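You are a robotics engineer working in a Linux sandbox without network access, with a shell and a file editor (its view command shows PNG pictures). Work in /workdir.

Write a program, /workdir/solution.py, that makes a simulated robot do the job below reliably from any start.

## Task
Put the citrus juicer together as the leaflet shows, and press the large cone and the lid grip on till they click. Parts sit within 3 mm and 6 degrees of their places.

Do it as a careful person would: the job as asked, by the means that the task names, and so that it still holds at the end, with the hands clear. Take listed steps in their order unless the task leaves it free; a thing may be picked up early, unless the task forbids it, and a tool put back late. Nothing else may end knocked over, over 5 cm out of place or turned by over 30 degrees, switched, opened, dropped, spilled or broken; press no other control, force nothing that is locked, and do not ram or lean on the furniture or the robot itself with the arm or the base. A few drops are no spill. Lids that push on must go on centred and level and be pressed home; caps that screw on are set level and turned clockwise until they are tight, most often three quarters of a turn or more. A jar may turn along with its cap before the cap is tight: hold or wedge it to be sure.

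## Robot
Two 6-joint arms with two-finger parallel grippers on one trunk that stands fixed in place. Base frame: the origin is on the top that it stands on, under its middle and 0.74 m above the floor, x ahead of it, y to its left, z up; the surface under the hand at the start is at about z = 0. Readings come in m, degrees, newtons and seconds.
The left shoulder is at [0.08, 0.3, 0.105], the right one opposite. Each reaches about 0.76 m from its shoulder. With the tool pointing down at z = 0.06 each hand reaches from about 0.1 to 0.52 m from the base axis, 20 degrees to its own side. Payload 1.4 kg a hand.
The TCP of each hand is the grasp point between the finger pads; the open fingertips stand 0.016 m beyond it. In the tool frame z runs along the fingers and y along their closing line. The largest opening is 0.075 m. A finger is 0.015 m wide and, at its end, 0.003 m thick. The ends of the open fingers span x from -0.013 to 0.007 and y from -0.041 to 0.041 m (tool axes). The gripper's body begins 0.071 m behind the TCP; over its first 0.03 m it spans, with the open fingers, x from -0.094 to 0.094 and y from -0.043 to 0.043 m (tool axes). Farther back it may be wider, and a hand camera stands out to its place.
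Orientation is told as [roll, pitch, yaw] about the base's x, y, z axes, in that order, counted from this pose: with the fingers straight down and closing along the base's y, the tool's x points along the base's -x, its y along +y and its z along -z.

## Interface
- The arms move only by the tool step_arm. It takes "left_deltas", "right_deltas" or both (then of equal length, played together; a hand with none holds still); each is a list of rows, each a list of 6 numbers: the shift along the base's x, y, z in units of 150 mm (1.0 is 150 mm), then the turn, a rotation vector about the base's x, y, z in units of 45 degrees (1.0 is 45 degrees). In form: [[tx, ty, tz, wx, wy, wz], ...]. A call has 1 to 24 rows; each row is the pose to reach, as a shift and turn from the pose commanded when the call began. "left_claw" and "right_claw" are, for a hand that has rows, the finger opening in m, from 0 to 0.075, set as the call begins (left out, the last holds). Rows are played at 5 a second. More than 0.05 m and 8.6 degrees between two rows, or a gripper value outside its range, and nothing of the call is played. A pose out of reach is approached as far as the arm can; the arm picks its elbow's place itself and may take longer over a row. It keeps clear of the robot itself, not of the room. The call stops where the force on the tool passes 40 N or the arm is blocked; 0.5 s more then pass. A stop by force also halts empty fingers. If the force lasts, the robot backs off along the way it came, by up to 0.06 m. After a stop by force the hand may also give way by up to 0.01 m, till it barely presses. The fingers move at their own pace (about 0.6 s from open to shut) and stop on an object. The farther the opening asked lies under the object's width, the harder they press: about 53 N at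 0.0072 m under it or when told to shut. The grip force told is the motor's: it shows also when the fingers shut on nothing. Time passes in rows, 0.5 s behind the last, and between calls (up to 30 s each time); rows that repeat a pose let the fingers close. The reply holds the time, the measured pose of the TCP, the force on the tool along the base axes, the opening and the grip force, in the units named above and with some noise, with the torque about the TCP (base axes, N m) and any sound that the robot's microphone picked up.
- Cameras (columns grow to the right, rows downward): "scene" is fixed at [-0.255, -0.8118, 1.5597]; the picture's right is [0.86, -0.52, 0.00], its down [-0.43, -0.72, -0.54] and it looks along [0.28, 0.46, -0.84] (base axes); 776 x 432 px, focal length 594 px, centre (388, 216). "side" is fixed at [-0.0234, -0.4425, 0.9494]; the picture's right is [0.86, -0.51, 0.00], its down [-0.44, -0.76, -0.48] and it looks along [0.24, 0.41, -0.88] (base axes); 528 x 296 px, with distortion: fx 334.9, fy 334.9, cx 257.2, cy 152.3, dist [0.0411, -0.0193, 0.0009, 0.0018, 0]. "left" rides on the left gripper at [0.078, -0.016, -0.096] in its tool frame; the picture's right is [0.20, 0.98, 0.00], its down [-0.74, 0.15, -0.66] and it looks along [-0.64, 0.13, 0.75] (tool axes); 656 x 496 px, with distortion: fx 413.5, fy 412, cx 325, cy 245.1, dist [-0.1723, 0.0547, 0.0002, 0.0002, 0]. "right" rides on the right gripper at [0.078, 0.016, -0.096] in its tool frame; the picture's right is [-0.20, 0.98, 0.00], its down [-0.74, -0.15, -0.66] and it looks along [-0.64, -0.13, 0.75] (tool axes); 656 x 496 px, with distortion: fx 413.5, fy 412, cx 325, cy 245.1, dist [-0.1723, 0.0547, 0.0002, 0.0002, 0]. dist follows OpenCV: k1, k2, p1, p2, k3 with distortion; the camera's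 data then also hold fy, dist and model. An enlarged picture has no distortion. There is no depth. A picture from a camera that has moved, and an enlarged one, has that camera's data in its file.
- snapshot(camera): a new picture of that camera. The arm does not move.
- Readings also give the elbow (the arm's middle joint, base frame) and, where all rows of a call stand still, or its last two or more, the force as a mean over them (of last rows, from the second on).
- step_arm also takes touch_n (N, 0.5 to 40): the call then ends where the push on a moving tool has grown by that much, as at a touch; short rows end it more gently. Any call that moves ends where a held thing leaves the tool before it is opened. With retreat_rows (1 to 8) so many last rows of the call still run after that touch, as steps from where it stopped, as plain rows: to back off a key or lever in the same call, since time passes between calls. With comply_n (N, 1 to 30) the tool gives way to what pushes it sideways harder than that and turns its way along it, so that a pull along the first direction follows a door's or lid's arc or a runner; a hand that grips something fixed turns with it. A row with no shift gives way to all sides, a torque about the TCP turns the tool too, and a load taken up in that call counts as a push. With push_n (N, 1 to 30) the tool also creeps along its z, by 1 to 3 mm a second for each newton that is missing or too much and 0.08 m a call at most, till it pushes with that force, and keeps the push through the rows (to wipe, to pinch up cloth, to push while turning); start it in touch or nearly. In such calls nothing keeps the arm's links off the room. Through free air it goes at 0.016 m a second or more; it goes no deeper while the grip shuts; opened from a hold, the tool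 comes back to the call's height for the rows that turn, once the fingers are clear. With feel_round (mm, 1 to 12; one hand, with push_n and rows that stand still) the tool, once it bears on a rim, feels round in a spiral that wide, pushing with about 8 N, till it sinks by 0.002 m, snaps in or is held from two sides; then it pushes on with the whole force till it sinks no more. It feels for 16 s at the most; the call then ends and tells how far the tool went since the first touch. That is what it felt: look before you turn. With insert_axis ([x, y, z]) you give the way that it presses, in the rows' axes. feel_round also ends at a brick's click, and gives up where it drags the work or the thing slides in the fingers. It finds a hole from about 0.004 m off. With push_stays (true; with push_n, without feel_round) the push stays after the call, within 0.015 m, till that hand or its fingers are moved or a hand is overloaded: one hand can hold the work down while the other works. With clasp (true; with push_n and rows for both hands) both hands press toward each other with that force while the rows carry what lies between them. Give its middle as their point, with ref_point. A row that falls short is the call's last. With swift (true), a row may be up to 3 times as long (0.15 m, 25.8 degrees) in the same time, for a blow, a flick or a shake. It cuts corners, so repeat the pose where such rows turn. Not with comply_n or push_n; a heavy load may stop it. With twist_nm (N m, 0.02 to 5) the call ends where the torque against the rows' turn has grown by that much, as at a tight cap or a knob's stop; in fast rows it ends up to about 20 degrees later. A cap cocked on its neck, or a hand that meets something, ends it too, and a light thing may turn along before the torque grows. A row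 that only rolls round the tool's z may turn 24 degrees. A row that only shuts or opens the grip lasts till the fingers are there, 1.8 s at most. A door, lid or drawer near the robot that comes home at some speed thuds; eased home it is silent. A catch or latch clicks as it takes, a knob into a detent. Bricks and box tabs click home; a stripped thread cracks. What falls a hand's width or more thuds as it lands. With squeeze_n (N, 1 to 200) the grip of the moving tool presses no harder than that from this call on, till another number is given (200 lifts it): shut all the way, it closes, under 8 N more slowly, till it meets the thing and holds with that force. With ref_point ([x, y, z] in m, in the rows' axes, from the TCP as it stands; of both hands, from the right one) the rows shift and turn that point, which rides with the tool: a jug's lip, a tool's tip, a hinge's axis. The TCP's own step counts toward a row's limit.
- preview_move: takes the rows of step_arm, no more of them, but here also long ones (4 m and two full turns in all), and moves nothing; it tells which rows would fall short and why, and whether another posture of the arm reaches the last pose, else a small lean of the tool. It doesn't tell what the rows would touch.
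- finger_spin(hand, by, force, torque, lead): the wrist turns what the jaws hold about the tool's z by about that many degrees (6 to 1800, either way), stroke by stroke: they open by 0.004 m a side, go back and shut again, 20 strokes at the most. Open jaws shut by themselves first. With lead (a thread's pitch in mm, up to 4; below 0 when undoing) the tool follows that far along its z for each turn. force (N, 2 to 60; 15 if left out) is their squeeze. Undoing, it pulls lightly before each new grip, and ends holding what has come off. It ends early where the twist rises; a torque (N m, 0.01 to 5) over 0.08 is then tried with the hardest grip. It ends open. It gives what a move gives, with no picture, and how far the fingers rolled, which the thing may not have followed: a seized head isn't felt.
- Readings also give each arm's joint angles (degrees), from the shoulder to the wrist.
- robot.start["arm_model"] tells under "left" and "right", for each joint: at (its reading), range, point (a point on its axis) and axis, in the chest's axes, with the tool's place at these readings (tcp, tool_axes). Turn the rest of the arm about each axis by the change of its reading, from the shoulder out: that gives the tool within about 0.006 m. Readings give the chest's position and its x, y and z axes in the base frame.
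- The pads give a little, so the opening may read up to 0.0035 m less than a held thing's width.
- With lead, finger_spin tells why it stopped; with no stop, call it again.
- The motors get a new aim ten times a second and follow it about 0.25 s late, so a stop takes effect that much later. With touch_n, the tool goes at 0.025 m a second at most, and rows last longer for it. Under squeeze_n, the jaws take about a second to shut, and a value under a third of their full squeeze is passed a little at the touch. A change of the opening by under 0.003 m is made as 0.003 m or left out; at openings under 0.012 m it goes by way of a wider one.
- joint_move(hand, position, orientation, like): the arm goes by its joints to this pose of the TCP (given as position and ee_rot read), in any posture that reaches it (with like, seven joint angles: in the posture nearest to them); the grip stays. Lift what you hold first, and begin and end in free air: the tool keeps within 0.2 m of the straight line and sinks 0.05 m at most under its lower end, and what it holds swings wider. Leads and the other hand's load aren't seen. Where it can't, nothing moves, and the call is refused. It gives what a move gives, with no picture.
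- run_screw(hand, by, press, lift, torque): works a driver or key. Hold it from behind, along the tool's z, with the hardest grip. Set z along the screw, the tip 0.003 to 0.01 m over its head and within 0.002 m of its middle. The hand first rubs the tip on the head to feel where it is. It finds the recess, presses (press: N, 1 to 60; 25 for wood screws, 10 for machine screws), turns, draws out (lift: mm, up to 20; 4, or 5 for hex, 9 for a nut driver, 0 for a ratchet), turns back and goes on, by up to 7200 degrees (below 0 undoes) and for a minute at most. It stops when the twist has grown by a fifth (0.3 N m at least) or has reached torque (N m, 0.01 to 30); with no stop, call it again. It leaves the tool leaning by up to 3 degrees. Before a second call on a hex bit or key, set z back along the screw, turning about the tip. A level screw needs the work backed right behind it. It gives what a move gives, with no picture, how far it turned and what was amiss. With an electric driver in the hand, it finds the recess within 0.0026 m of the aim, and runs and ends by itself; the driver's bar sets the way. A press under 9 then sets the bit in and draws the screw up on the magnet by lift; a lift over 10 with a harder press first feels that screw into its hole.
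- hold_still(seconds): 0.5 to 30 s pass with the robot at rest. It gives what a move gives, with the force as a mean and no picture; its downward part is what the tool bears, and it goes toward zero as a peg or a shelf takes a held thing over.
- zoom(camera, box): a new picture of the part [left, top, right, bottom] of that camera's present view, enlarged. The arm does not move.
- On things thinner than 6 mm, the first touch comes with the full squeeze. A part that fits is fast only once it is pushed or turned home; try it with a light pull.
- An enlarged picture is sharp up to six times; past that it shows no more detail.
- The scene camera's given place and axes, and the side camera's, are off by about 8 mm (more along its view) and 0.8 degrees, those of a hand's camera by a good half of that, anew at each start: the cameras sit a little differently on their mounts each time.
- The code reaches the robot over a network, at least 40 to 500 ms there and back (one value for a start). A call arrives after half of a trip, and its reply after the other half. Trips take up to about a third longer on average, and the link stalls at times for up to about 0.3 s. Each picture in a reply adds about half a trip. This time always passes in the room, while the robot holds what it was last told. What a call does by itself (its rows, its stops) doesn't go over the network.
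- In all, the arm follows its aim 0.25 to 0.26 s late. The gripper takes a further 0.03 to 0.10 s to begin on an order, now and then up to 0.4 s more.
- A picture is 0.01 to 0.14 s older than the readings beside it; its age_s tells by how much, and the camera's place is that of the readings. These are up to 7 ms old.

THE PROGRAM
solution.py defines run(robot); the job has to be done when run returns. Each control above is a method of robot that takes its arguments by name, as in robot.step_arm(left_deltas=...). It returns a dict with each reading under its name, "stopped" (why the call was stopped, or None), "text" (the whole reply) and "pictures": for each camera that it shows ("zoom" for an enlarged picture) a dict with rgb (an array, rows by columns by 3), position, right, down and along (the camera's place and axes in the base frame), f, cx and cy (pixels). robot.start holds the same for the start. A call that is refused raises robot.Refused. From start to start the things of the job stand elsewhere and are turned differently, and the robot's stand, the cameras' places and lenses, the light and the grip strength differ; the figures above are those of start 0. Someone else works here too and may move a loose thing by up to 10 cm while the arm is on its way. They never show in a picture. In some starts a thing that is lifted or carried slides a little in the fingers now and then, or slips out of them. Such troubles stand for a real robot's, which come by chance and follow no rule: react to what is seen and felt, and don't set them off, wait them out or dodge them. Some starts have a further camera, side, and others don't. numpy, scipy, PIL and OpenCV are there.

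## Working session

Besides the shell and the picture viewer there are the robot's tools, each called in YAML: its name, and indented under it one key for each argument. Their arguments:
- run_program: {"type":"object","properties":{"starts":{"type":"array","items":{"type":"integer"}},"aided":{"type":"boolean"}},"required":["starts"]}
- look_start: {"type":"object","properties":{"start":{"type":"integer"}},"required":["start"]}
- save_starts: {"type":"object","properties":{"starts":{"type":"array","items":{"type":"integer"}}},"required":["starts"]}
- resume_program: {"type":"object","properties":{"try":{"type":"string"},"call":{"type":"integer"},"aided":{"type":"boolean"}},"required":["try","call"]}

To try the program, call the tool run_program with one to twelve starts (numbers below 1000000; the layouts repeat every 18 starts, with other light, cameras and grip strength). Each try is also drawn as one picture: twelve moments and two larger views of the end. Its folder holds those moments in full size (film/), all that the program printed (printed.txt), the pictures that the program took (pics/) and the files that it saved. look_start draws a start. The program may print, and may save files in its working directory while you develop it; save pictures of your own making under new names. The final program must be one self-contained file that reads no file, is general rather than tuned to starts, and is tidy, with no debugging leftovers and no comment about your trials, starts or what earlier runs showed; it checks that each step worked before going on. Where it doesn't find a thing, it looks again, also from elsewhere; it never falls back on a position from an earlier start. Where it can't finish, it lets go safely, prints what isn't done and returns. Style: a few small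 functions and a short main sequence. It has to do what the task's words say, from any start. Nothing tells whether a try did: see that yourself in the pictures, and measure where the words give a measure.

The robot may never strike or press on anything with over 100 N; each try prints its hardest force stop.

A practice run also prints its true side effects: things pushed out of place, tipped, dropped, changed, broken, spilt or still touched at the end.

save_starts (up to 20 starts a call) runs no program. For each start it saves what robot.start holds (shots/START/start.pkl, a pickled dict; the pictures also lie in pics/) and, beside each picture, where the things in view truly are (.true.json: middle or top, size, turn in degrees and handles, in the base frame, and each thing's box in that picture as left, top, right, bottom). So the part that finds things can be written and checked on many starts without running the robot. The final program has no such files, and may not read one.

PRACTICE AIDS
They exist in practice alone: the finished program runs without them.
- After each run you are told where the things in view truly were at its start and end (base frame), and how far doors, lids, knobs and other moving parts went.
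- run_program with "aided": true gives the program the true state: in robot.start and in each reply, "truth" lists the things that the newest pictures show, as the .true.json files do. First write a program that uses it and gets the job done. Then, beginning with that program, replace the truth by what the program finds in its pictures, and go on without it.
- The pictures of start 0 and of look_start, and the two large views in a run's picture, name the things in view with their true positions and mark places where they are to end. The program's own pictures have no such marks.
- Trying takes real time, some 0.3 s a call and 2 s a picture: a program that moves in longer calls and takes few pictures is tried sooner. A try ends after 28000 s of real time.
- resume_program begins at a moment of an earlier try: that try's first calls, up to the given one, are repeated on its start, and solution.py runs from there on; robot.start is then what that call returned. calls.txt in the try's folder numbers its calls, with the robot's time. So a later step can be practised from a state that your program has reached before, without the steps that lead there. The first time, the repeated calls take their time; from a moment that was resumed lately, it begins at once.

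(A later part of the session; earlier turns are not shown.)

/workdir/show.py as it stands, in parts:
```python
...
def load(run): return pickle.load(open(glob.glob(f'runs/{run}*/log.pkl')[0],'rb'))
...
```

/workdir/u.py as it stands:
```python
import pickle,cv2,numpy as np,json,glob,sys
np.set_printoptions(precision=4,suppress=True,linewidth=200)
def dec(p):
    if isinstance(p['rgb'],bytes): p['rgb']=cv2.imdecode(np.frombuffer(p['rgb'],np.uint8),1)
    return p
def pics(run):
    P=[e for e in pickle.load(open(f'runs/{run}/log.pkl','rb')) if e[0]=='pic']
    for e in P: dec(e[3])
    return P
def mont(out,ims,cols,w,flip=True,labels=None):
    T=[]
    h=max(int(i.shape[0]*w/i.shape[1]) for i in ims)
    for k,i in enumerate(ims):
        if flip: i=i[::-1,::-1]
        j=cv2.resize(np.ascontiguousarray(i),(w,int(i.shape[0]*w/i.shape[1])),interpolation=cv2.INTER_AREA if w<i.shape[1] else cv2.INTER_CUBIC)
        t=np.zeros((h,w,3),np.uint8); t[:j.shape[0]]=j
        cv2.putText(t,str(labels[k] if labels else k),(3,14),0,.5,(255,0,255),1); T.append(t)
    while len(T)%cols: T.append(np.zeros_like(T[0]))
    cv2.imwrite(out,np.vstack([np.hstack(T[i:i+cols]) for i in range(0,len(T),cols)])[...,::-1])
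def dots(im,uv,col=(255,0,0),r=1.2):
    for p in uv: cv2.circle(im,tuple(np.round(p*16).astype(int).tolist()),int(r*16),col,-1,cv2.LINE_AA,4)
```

run_program:
  starts: [18,19,21,22,23,27,34,32,26,24]
  aided: true

```text
start 18: the program ran to its end; ended at 16 s after 8 calls; force stops 0; side effects: none; picture: runs/014_start18/film.png
truly, at the start (base frame, m): juicer motor base middle [0.399, -0.002, 0.038], turned -80.0 degrees; drive shaft middle [0.255, 0.159, 0.062], turned -85.0 degrees; juice jug middle [0.249, 0.348, 0.051], turned -111.0 degrees; green collar middle [0.325, 0.186, 0.015], turned 65.0 degrees; white strainer middle [0.297, -0.355, 0.028], turned -90.0 degrees; pulp disc middle [0.468, 0.221, 0.017], turned 10.0 degrees; small cone middle [0.202, -0.181, 0.03], turned 148.0 degrees; juicer lid middle [0.445, -0.21, 0.045], turned -90.0 degrees; large cone middle [0.418, 0.401, 0.037], turned -66.0 degrees; lid grip middle [0.445, -0.342, 0.019], turned -15.0 degrees; blue drying board middle [0.365, 0.288, 0.017], turned -85.0 degrees; blue drying board middle [0.375, -0.28, 0.004], turned -90.0 degrees; red napkin middle [0.308, -0.572, 0.021], its own corners [[0.313, -0.552, 0.001], [0.404, -0.596, 0.002], [0.371, -0.49, 0.001], [0.207, -0.534, 0.001]], 33% lying open; juicer leaflet middle [0.669, -0.011, 0.133], turned -90.0 degrees
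truly, at the end (base frame, m): juicer motor base middle [0.399, -0.002, 0.038], turned -80.0 degrees; drive shaft middle [0.255, 0.159, 0.062], turned -85.0 degrees; juice jug middle [0.249, 0.348, 0.051], turned -111.0 degrees; green collar middle [0.325, 0.186, 0.015], turned 65.0 degrees; white strainer middle [0.297, -0.355, 0.028], turned -90.0 degrees; pulp disc middle [0.468, 0.221, 0.017], turned 10.0 degrees; small cone middle [0.202, -0.181, 0.03], turned 148.0 degrees; juicer lid middle [0.445, -0.21, 0.045], turned -90.0 degrees; large cone middle [0.418, 0.401, 0.037], turned -66.0 degrees; lid grip middle [0.445, -0.342, 0.019], turned -15.0 degrees; red napkin middle [0.308, -0.572, 0.021], its own corners [[0.313, -0.552, 0.001], [0.404, -0.596, 0.002], [0.371, -0.49, 0.001], [0.207, -0.534, 0.001]], 33% lying open; blue drying board middle [0.365, 0.288, 0.017], turned -85.0 degrees

calls 5 t 15.4 cpu 1

start 19: the program ran to its end; ended at 16 s after 8 calls; force stops 0; side effects: none; picture: runs/014_start19/film.png
truly, at the start (base frame, m): juicer motor base middle [0.395, 0.005, 0.038], turned -96.0 degrees; drive shaft middle [0.254, 0.17, 0.062], turned -89.0 degrees; juice jug middle [0.247, 0.408, 0.051], turned -62.0 degrees; green collar middle [0.336, 0.231, 0.015], turned 12.0 degrees; white strainer middle [0.293, -0.342, 0.028], turned -90.0 degrees; pulp disc middle [0.439, 0.161, 0.017], turned 177.0 degrees; small cone middle [0.216, -0.173, 0.031], turned -147.0 degrees; juicer lid middle [0.44, -0.196, 0.045], turned -90.0 degrees; large cone middle [0.415, 0.349, 0.037], turned -130.0 degrees; lid grip middle [0.528, -0.453, 0.016], turned 1.0 degrees; blue drying board middle [0.372, 0.292, 0.017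], turned -89.0 degrees; blue drying board middle [0.371, -0.266, 0.004], turned -90.0 degrees; red napkin middle [0.308, -0.572, 0.021], its own corners [[0.313, -0.552, 0.001], [0.404, -0.596, 0.002], [0.371, -0.49, 0.001], [0.207, -0.534, 0.001]], 33% lying open; juicer leaflet middle [0.665, -0.033, 0.133], turned -93.0 degrees
truly, at the end (base frame, m): juicer motor base middle [0.395, 0.005, 0.038], turned -96.0 degrees; drive shaft middle [0.254, 0.17, 0.062], turned -89.0 degrees; juice jug middle [0.247, 0.408, 0.051], turned -62.0 degrees; green collar middle [0.336, 0.231, 0.015], turned 12.0 degrees; white strainer middle [0.293, -0.342, 0.028], turned -90.0 degrees; pulp disc middle [0.439, 0.161, 0.017], turned 177.0 degrees; small cone middle [0.216, -0.173, 0.031], turned -147.0 degrees; juicer lid middle [0.44, -0.196, 0.045], turned -90.0 degrees; large cone middle [0.415, 0.349, 0.037], turned -130.0 degrees; lid grip middle [0.528, -0.453, 0.016], turned 1.0 degrees; blue drying board middle [0.372, 0.292, 0.017], turned -89.0 degrees; red napkin middle [0.308, -0.572, 0.021], its own corners [[0.313, -0.552, 0.001], [0.404, -0.596, 0.002], [0.371, -0.49, 0.001], [0.207, -0.534, 0.001]], 33% lying open

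calls 5 t 15.5 cpu 1

start 21: the program ran to its end; ended at 16 s after 8 calls; force stops 0; side effects: none; picture: runs/014_start21/film.png
truly, at the start (base frame, m): juicer motor base middle [0.332, -0.038, 0.038], turned -100.0 degrees; drive shaft middle [0.18, 0.141, 0.062], turned -94.0 degrees; juice jug middle [0.24, 0.361, 0.051], turned -16.0 degrees; green collar middle [0.275, 0.19, 0.015], turned -138.0 degrees; white strainer middle [0.228, -0.41, 0.028], turned -91.0 degrees; pulp disc middle [0.384, 0.167, 0.017], turned 83.0 degrees; small cone middle [0.15, -0.197, 0.031], turned -19.0 degrees; juicer lid middle [0.379, -0.268, 0.045], turned -91.0 degrees; large cone middle [0.495, 0.325, 0.034], turned 78.0 degrees; lid grip middle [0.437, -0.414, 0.019], turned 98.0 degrees; blue drying board middle [0.308, 0.252, 0.017], turned -94.0 degrees; blue drying board middle [0.307, -0.336, 0.004], turned -91.0 degrees; juicer leaflet middle [0.612, -0.014, 0.133], turned -89.0 degrees; red napkin middle [0.258, -0.622, 0.021], its own corners [[0.263, -0.602, 0.001], [0.354, -0.646, 0.002], [0.321, -0.54, 0.001], [0.157, -0.584, 0.001]], 33% lying open
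truly, at the end (base frame, m): juicer motor base middle [0.332, -0.038, 0.038], turned -100.0 degrees; drive shaft middle [0.18, 0.141, 0.062], turned -94.0 degrees; juice jug middle [0.24, 0.361, 0.051], turned -16.0 degrees; green collar middle [0.275, 0.19, 0.015], turned -138.0 degrees; white strainer middle [0.228, -0.41, 0.028], turned -91.0 degrees; pulp disc middle [0.384, 0.167, 0.017], turned 83.0 degrees; small cone middle [0.15, -0.197, 0.031], turned -19.0 degrees; juicer lid middle [0.379, -0.268, 0.045], turned -91.0 degrees; large cone middle [0.495, 0.325, 0.034], turned 78.0 degrees; lid grip middle [0.437, -0.414, 0.019], turned 98.0 degrees; red napkin middle [0.258, -0.622, 0.021], its own corners [[0.263, -0.602, 0.001], [0.354, -0.646, 0.002], [0.321, -0.54, 0.001], [0.157, -0.584, 0.001]], 33% lying open; blue drying board middle [0.308, 0.252, 0.017], turned -94.0 degrees

calls 5 t 15.5 cpu 1

start 22: the program ran to its end; ended at 18 s after 8 calls; force stops 0; side effects: none; picture: runs/014_start22/film.png
truly, at the start (base frame, m): juicer motor base middle [0.364, -0.011, 0.038], turned -85.0 degrees; drive shaft middle [0.233, 0.163, 0.062], turned -93.0 degrees; juice jug middle [0.269, 0.397, 0.051], turned -24.0 degrees; green collar middle [0.316, 0.2, 0.015], turned 11.0 degrees; white strainer middle [0.297, -0.355, 0.028], turned -90.0 degrees; pulp disc middle [0.445, 0.182, 0.017], turned -93.0 degrees; small cone middle [0.192, -0.147, 0.028], turned -143.0 degrees; juicer lid middle [0.445, -0.21, 0.045], turned -90.0 degrees; large cone middle [0.504, 0.304, 0.037], turned 8.0 degrees; lid grip middle [0.554, -0.381, 0.015], turned 113.0 degrees; blue drying board middle [0.36, 0.277, 0.017], turned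 -93.0 degrees; blue drying board middle [0.375, -0.28, 0.004], turned -90.0 degrees; red napkin middle [0.308, -0.572, 0.021], its own corners [[0.313, -0.552, 0.001], [0.404, -0.596, 0.002], [0.371, -0.49, 0.001], [0.207, -0.534, 0.001]], 33% lying open; juicer leaflet middle [0.653, -0.013, 0.133], turned -90.0 degrees
truly, at the end (base frame, m): juicer motor base middle [0.364, -0.011, 0.038], turned -85.0 degrees; drive shaft middle [0.233, 0.163, 0.062], turned -93.0 degrees; juice jug middle [0.269, 0.397, 0.051], turned -24.0 degrees; green collar middle [0.316, 0.2, 0.015], turned 11.0 degrees; white strainer middle [0.297, -0.355, 0.028], turned -90.0 degrees; pulp disc middle [0.445, 0.182, 0.017], turned -93.0 degrees; small cone middle [0.192, -0.147, 0.028], turned -143.0 degrees; juicer lid middle [0.445, -0.21, 0.045], turned -90.0 degrees; large cone middle [0.504, 0.304, 0.037], turned 8.0 degrees; lid grip middle [0.554, -0.381, 0.015], turned 113.0 degrees; blue drying board middle [0.36, 0.277, 0.017], turned -93.0 degrees; red napkin middle [0.308, -0.572, 0.021], its own corners [[0.313, -0.552, 0.001], [0.404, -0.596, 0.002], [0.371, -0.49, 0.001], [0.207, -0.534, 0.001]], 33% lying open

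calls 5 t 16.4 cpu 1

start 23: the program ran to its end; ended at 16 s after 8 calls; force stops 0; side effects: none; picture: runs/014_start23/film.png
truly, at the start (base frame, m): juicer motor base middle [0.409, 0.009, 0.038], turned 179.0 degrees; drive shaft middle [0.255, 0.16, 0.062], turned -90.0 degrees; juice jug middle [0.249, 0.368, 0.051], turned 121.0 degrees; green collar middle [0.345, 0.137, 0.015], turned 111.0 degrees; white strainer middle [0.287, -0.338, 0.028], turned -89.0 degrees; pulp disc middle [0.465, 0.19, 0.017], turned -90.0 degrees; small cone middle [0.148, -0.134, 0.023], turned 88.0 degrees; juicer lid middle [0.432, -0.19, 0.045], turned -89.0 degrees; large cone middle [0.558, 0.294, 0.034], turned 105.0 degrees; lid grip middle [0.448, -0.466, 0.011], turned 165.0 degrees; blue drying board middle [0.375, 0.28, 0.017], turned -90.0 degrees; blue drying board middle [0.364, -0.261, 0.004], turned -89.0 degrees; red napkin middle [0.308, -0.572, 0.021], its own corners [[0.313, -0.552, 0.001], [0.404, -0.596, 0.002], [0.371, -0.49, 0.001], [0.207, -0.534, 0.001]], 33% lying open; juicer leaflet middle [0.669, 0.004, 0.133], turned -88.0 degrees
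truly, at the end (base frame, m): juicer motor base middle [0.409, 0.009, 0.038], turned 179.0 degrees; drive shaft middle [0.255, 0.16, 0.062], turned -90.0 degrees; juice jug middle [0.249, 0.368, 0.051], turned 121.0 degrees; green collar middle [0.345, 0.137, 0.015], turned 111.0 degrees; white strainer middle [0.287, -0.338, 0.028], turned -89.0 degrees; pulp disc middle [0.465, 0.19, 0.017], turned -90.0 degrees; small cone middle [0.148, -0.134, 0.023], turned 88.0 degrees; juicer lid middle [0.432, -0.19, 0.045], turned -89.0 degrees; large cone middle [0.558, 0.294, 0.034], turned 105.0 degrees; lid grip middle [0.448, -0.466, 0.011], turned 165.0 degrees; red napkin middle [0.308, -0.572, 0.021], its own corners [[0.313, -0.552, 0.001], [0.404, -0.596, 0.002], [0.371, -0.49, 0.001], [0.207, -0.534, 0.001]], 33% lying open; blue drying board middle [0.375, 0.28, 0.017], turned -90.0 degrees

calls 5 t 15.5 cpu 1

start 27: the program ran to its end; ended at 16 s after 8 calls; force stops 0; side effects: none; picture: runs/014_start27/film.png
truly, at the start (base frame, m): juicer motor base middle [0.444, 0.066, 0.038], turned -84.0 degrees; drive shaft middle [0.24, 0.216, 0.062], turned -86.0 degrees; juice jug middle [0.286, 0.427, 0.051], turned -6.0 degrees; green collar middle [0.344, 0.215, 0.015], turned 68.0 degrees; white strainer middle [0.297, -0.305, 0.028], turned -90.0 degrees; pulp disc middle [0.447, 0.259, 0.017], turned -86.0 degrees; small cone middle [0.126, -0.093, 0.023], turned -147.0 degrees; juicer lid middle [0.445, -0.16, 0.045], turned -90.0 degrees; large cone middle [0.473, 0.377, 0.037], turned 81.0 degrees; lid grip middle [0.562, -0.282, 0.015], turned -105.0 degrees; blue drying board middle [0.352, 0.343, 0.017], turned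 -86.0 degrees; blue drying board middle [0.375, -0.23, 0.004], turned -90.0 degrees; red napkin middle [0.308, -0.522, 0.021], its own corners [[0.313, -0.502, 0.001], [0.404, -0.546, 0.002], [0.371, -0.44, 0.001], [0.207, -0.484, 0.001]], 33% lying open; juicer leaflet middle [0.676, 0.092, 0.133], turned -91.0 degrees
truly, at the end (base frame, m): juicer motor base middle [0.444, 0.066, 0.038], turned -84.0 degrees; drive shaft middle [0.24, 0.216, 0.062], turned -86.0 degrees; juice jug middle [0.286, 0.427, 0.051], turned -6.0 degrees; green collar middle [0.344, 0.215, 0.015], turned 68.0 degrees; white strainer middle [0.297, -0.305, 0.028], turned -90.0 degrees; pulp disc middle [0.447, 0.259, 0.017], turned -86.0 degrees; small cone middle [0.126, -0.093, 0.023], turned -147.0 degrees; juicer lid middle [0.445, -0.16, 0.045], turned -90.0 degrees; large cone middle [0.473, 0.377, 0.037], turned 81.0 degrees; lid grip middle [0.562, -0.282, 0.015], turned -105.0 degrees; blue drying board middle [0.352, 0.343, 0.017], turned -86.0 degrees; red napkin middle [0.308, -0.522, 0.021], its own corners [[0.313, -0.502, 0.001], [0.404, -0.546, 0.002], [0.371, -0.44, 0.001], [0.207, -0.484, 0.001]], 33% lying open

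calls 5 t 15.5 cpu 1

start 34: the program ran to its end; ended at 16 s after 8 calls; force stops 0; side effects: none; picture: runs/014_start34/film.png
truly, at the start (base frame, m): juicer motor base middle [0.385, 0.097, 0.038], turned -1.0 degrees; drive shaft middle [0.257, 0.276, 0.062], turned -89.0 degrees; juice jug middle [0.21, 0.475, 0.051], turned -51.0 degrees; green collar middle [0.324, 0.284, 0.015], turned -167.0 degrees; white strainer middle [0.263, -0.27, 0.028], turned 180.0 degrees; pulp disc middle [0.444, 0.313, 0.017], turned -136.0 degrees; small cone middle [0.232, -0.07, 0.031], turned 46.0 degrees; juicer lid middle [0.445, -0.11, 0.045], turned -90.0 degrees; large cone middle [0.527, 0.48, 0.037], turned -119.0 degrees; lid grip middle [0.494, -0.304, 0.019], turned 116.0 degrees; blue drying board middle [0.375, 0.398, 0.017], turned -89.0 degrees; blue drying board middle [0.375, -0.18, 0.004], turned -90.0 degrees; red napkin middle [0.308, -0.472, 0.021], its own corners [[0.313, -0.452, 0.001], [0.404, -0.496, 0.002], [0.371, -0.39, 0.001], [0.207, -0.434, 0.001]], 33% lying open; juicer leaflet middle [0.665, 0.123, 0.133], turned -93.0 degrees
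truly, at the end (base frame, m): juicer motor base middle [0.385, 0.097, 0.038], turned -1.0 degrees; drive shaft middle [0.257, 0.276, 0.062], turned -89.0 degrees; juice jug middle [0.21, 0.475, 0.051], turned -51.0 degrees; green collar middle [0.324, 0.284, 0.015], turned -167.0 degrees; white strainer middle [0.263, -0.27, 0.028], turned 180.0 degrees; pulp disc middle [0.444, 0.313, 0.017], turned -136.0 degrees; small cone middle [0.232, -0.07, 0.031], turned 46.0 degrees; juicer lid middle [0.445, -0.11, 0.045], turned -90.0 degrees; large cone middle [0.527, 0.48, 0.037], turned -119.0 degrees; lid grip middle [0.494, -0.304, 0.019], turned 116.0 degrees; blue drying board middle [0.375, 0.398, 0.017], turned -89.0 degrees; red napkin middle [0.308, -0.472, 0.021], its own corners [[0.313, -0.452, 0.001], [0.404, -0.496, 0.002], [0.371, -0.39, 0.001], [0.207, -0.434, 0.001]], 33% lying open

calls 5 t 15.2 cpu 1

start 32: the program ran to its end; ended at 16 s after 8 calls; force stops 0; side effects: none; picture: runs/014_start32/film.png
truly, at the start (base frame, m): juicer motor base middle [0.326, 0.215, 0.038], turned 4.0 degrees; drive shaft middle [0.244, 0.369, 0.062], turned -85.0 degrees; juice jug middle [0.228, 0.595, 0.051], turned 127.0 degrees; green collar middle [0.349, 0.356, 0.015], turned -132.0 degrees; white strainer middle [0.278, -0.158, 0.028], turned -90.0 degrees; pulp disc middle [0.451, 0.418, 0.017], turned -85.0 degrees; small cone middle [0.221, 0.076, 0.031], turned -116.0 degrees; juicer lid middle [0.425, -0.013, 0.045], turned -90.0 degrees; large cone middle [0.408, 0.629, 0.037], turned -73.0 degrees; lid grip middle [0.499, -0.174, 0.019], turned -96.0 degrees; red napkin middle [0.308, -0.372, 0.021], its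 own corners [[0.313, -0.352, 0.001], [0.404, -0.396, 0.002], [0.371, -0.29, 0.001], [0.207, -0.334, 0.001]], 33% lying open; blue drying board middle [0.353, 0.499, 0.017], turned -85.0 degrees; blue drying board middle [0.355, -0.083, 0.004], turned -90.0 degrees; juicer leaflet middle [0.654, 0.223, 0.133], turned -92.0 degrees
truly, at the end (base frame, m): juicer motor base middle [0.326, 0.215, 0.038], turned 4.0 degrees; drive shaft middle [0.244, 0.369, 0.062], turned -85.0 degrees; juice jug middle [0.228, 0.595, 0.051], turned 127.0 degrees; green collar middle [0.349, 0.356, 0.015], turned -132.0 degrees; white strainer middle [0.278, -0.158, 0.028], turned -90.0 degrees; pulp disc middle [0.451, 0.418, 0.017], turned -85.0 degrees; small cone middle [0.221, 0.076, 0.031], turned -116.0 degrees; juicer lid middle [0.425, -0.013, 0.045], turned -90.0 degrees; large cone middle [0.408, 0.629, 0.037], turned -73.0 degrees; lid grip middle [0.499, -0.174, 0.019], turned -96.0 degrees; blue drying board middle [0.353, 0.499, 0.017], turned -85.0 degrees; red napkin middle [0.308, -0.372, 0.021], its own corners [[0.313, -0.352, 0.001], [0.404, -0.396, 0.002], [0.371, -0.29, 0.001], [0.207, -0.334, 0.001]], 33% lying open; juicer leaflet middle [0.654, 0.223, 0.133], turned -92.0 degrees

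calls 5 t 15.7 cpu 1

start 26: the program ran to its end; ended at 16 s after 8 calls; force stops 0; side effects: none; picture: runs/014_start26/film.png
truly, at the start (base frame, m): juicer motor base middle [0.36, -0.098, 0.038], turned -89.0 degrees; drive shaft middle [0.255, 0.06, 0.062], turned -90.0 degrees; juice jug middle [0.245, 0.301, 0.051], turned 146.0 degrees; green collar middle [0.348, 0.135, 0.015], turned 131.0 degrees; white strainer middle [0.265, -0.452, 0.028], turned -95.0 degrees; pulp disc middle [0.465, 0.09, 0.017], turned -90.0 degrees; small cone middle [0.139, 0.02, 0.023], turned -163.0 degrees; juicer lid middle [0.425, -0.32, 0.045], turned -95.0 degrees; large cone middle [0.532, 0.273, 0.037], turned 41.0 degrees; lid grip middle [0.387, -0.508, 0.019], turned -62.0 degrees; blue drying board middle [0.375, 0.18, 0.017], turned -90.0 degrees; blue drying board middle [0.349, -0.384, 0.004], turned -95.0 degrees; juicer leaflet middle [0.663, -0.079, 0.133], turned -90.0 degrees; red napkin middle [0.308, -0.672, 0.021], its own corners [[0.313, -0.652, 0.001], [0.404, -0.696, 0.002], [0.371, -0.59, 0.001], [0.207, -0.634, 0.001]], 33% lying open
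truly, at the end (base frame, m): juicer motor base middle [0.36, -0.098, 0.038], turned -89.0 degrees; drive shaft middle [0.255, 0.06, 0.062], turned -90.0 degrees; juice jug middle [0.245, 0.301, 0.051], turned 146.0 degrees; green collar middle [0.348, 0.135, 0.015], turned 131.0 degrees; white strainer middle [0.265, -0.452, 0.028], turned -95.0 degrees; pulp disc middle [0.465, 0.09, 0.017], turned -90.0 degrees; small cone middle [0.139, 0.02, 0.023], turned -163.0 degrees; juicer lid middle [0.425, -0.32, 0.045], turned -95.0 degrees; large cone middle [0.532, 0.273, 0.037], turned 41.0 degrees; lid grip middle [0.387, -0.508, 0.019], turned -62.0 degrees; red napkin middle [0.308, -0.672, 0.021], its own corners [[0.313, -0.652, 0.001], [0.404, -0.696, 0.002], [0.371, -0.59, 0.001], [0.207, -0.634, 0.001]], 33% lying open; blue drying board middle [0.375, 0.18, 0.017], turned -90.0 degrees; blue drying board middle [0.349, -0.384, 0.004], turned -95.0 degrees

calls 5 t 15.3 cpu 1

start 24: the program ran to its end; ended at 16 s after 8 calls; force stops 0; side effects: none; picture: runs/014_start24/film.png
truly, at the start (base frame, m): juicer motor base middle [0.411, 0.145, 0.038], turned -90.0 degrees; drive shaft middle [0.245, 0.286, 0.062], turned -91.0 degrees; juice jug middle [0.222, 0.498, 0.051], turned 36.0 degrees; green collar middle [0.315, 0.337, 0.015], turned -104.0 degrees; white strainer middle [0.282, -0.211, 0.028], turned -89.0 degrees; pulp disc middle [0.456, 0.313, 0.017], turned -91.0 degrees; small cone middle [0.209, -0.035, 0.031], turned -146.0 degrees; juicer lid middle [0.428, -0.064, 0.045], turned -89.0 degrees; large cone middle [0.507, 0.451, 0.037], turned 133.0 degrees; lid grip middle [0.412, -0.213, 0.019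], turned 48.0 degrees; blue drying board middle [0.367, 0.404, 0.017], turned -91.0 degrees; blue drying board middle [0.359, -0.135, 0.004], turned -89.0 degrees; red napkin middle [0.308, -0.472, 0.021], its own corners [[0.313, -0.452, 0.001], [0.404, -0.496, 0.002], [0.371, -0.39, 0.001], [0.207, -0.434, 0.001]], 33% lying open; juicer leaflet middle [0.655, 0.132, 0.133], turned -92.0 degrees
truly, at the end (base frame, m): juicer motor base middle [0.411, 0.145, 0.038], turned -90.0 degrees; drive shaft middle [0.245, 0.286, 0.062], turned -91.0 degrees; juice jug middle [0.222, 0.498, 0.051], turned 36.0 degrees; green collar middle [0.315, 0.337, 0.015], turned -104.0 degrees; white strainer middle [0.282, -0.211, 0.028], turned -89.0 degrees; pulp disc middle [0.456, 0.313, 0.017], turned -91.0 degrees; small cone middle [0.209, -0.035, 0.031], turned -146.0 degrees; juicer lid middle [0.428, -0.064, 0.045], turned -89.0 degrees; large cone middle [0.507, 0.451, 0.037], turned 133.0 degrees; lid grip middle [0.412, -0.213, 0.019], turned 48.0 degrees; blue drying board middle [0.367, 0.404, 0.017], turned -91.0 degrees; red napkin middle [0.308, -0.472, 0.021], its own corners [[0.313, -0.452, 0.001], [0.404, -0.496, 0.002], [0.371, -0.39, 0.001], [0.207, -0.434, 0.001]], 33% lying open

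calls 5 t 15.3 cpu 1
```

```bash
cd /workdir; python - <<'E'
from u import *
ims=[];lab=[]
for n in (18,23,32,27):
    rec,st=pickle.load(open(f'runs/014_start{n}/rec.pkl','rb'))
    for p,t,q in rec: dec(p); ims.append(p['rgb']); lab.append(f"{n} {p['shape']} f{p['f']:.0f}")
    print(st['pictures']['scene']['position'], st['pictures']['scene']['f'], list(st['pictures']['scene'].keys()))
mont('v/a.png',ims,4,400,False,lab)
E
```

```text
[-0.2515 -0.5781  0.6874] 561.0 ['position', 'right', 'down', 'along', 'f', 'cx', 'cy', 'age_s', 'rgb']
[-0.2537 -0.7583  1.1942] 593.5 ['position', 'right', 'down', 'along', 'f', 'cx', 'cy', 'age_s', 'rgb']
[-0.1028  1.0035  1.1992] 535.4 ['position', 'right', 'down', 'along', 'f', 'cx', 'cy', 'age_s', 'rgb']
[-0.2622 -0.7647  1.1066] 593.5 ['position', 'right', 'down', 'along', 'f', 'cx', 'cy', 'age_s', 'rgb']
```

View /workdir/v/a.png

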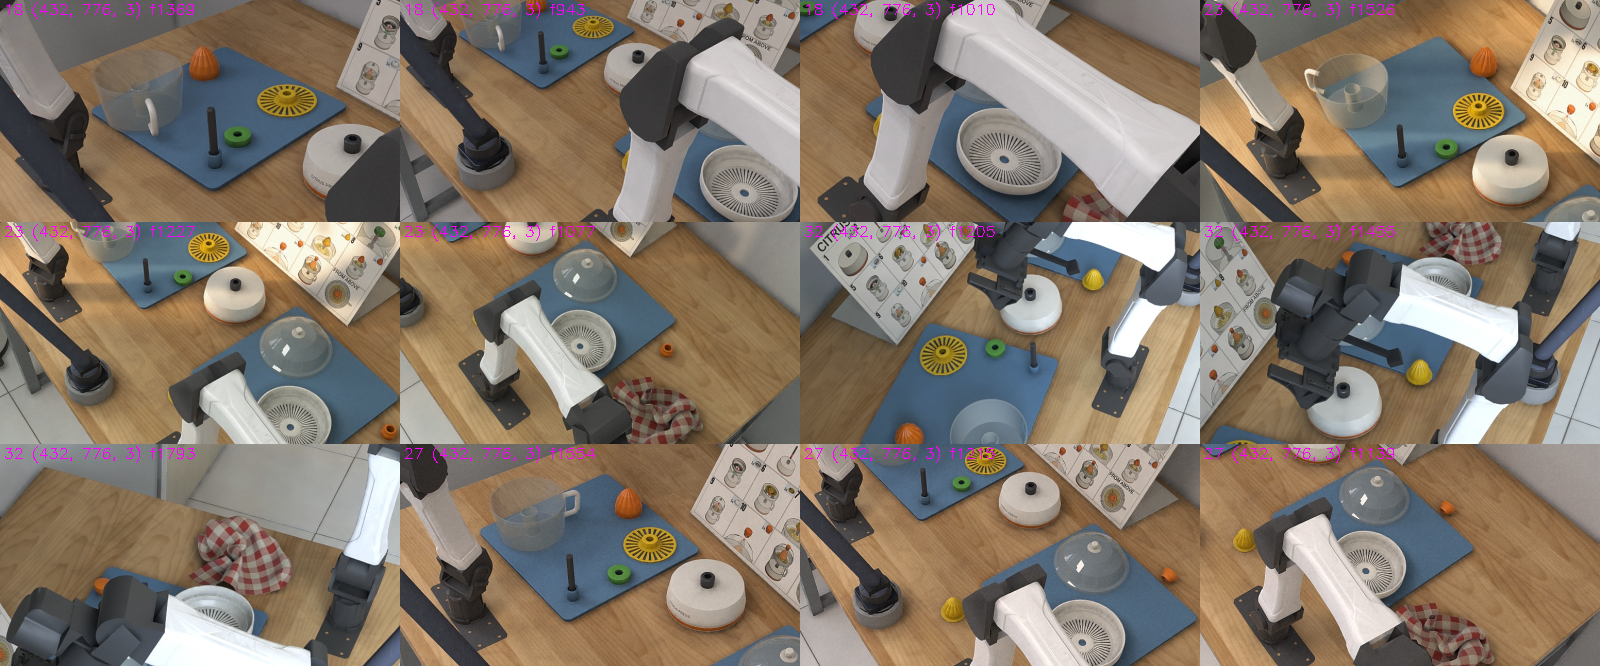

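```bash
cd /workdir && python - <<'E'
from u import *
for n in range(18):
    st=pickle.load(open(f'shots/{n}/start.pkl','rb')); s=st['pictures']['scene']; print(n,np.round(s['position'],2),round(s['f']),s['rgb'].shape[1],'side' in st['pictures'],end=' | ')
for n in (18, 19, 21, 22, 23, 27, 34, 32, 26, 24):
    rec,st=pickle.load(open(f'runs/014_start{n}/rec.pkl','rb')); s=st['pictures']['scene']; print(n,np.round(s['position'],2),round(s['f']),np.round(np.degrees(rec[0][2][1][0])),end=' | ')
E
```

```text
0 [-0.26 -0.81  1.56] 594 776 True | 1 [-0.03 -0.52  1.02] 583 776 True | 2 [-0.36 -0.48  0.78] 594 776 True | 3 [-0.21 -0.53  0.87] 513 776 True | 4 [-0.29 -0.5   0.84] 594 776 True | 5 [-0.43  0.71  1.12] 594 776 True | 6 [-0.11 -0.26  0.95] 467 776 True | 7 [-1.04 -1.27  1.47] 594 776 True | 8 [ 0.56 -0.52  0.99] 385 776 True | 9 [-0.55 -0.72  0.93] 594 776 True | 10 [-0.23 -0.56  0.83] 580 776 True | 11 [-0.3  -0.51  0.77] 594 776 True | 12 [ 0.05 -0.74  1.22] 594 776 True | 13 [-0.4  -0.8   1.09] 594 776 True | 14 [0.31 1.05 0.7 ] 461 776 True | 15 [-0.12 -0.73  1.21] 594 776 True | 16 [-0.49 -0.52  1.09] 594 776 True | 17 [-0.43 -0.86  1.51] 594 776 True | 18 [-0.25 -0.58  0.69] 561 -95.0 | 19 [-0.19 -0.55  0.91] 594 -95.0 | 21 [-0.06  0.66  0.8 ] 454 -95.0 | 22 [-0.34 -0.92  1.54] 594 -95.0 | 23 [-0.25 -0.76  1.19] 594 -95.0 | 27 [-0.26 -0.76  1.11] 594 -95.0 | 34 [-0.27 -0.52  1.23] 594 -95.0 | 32 [-0.1  1.   1.2] 535 -95.0 | 26 [-0.35 -0.65  1.22] 594 -95.0 | 24 [-0.36  1.04  0.89] 594 -95.0 | 
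```

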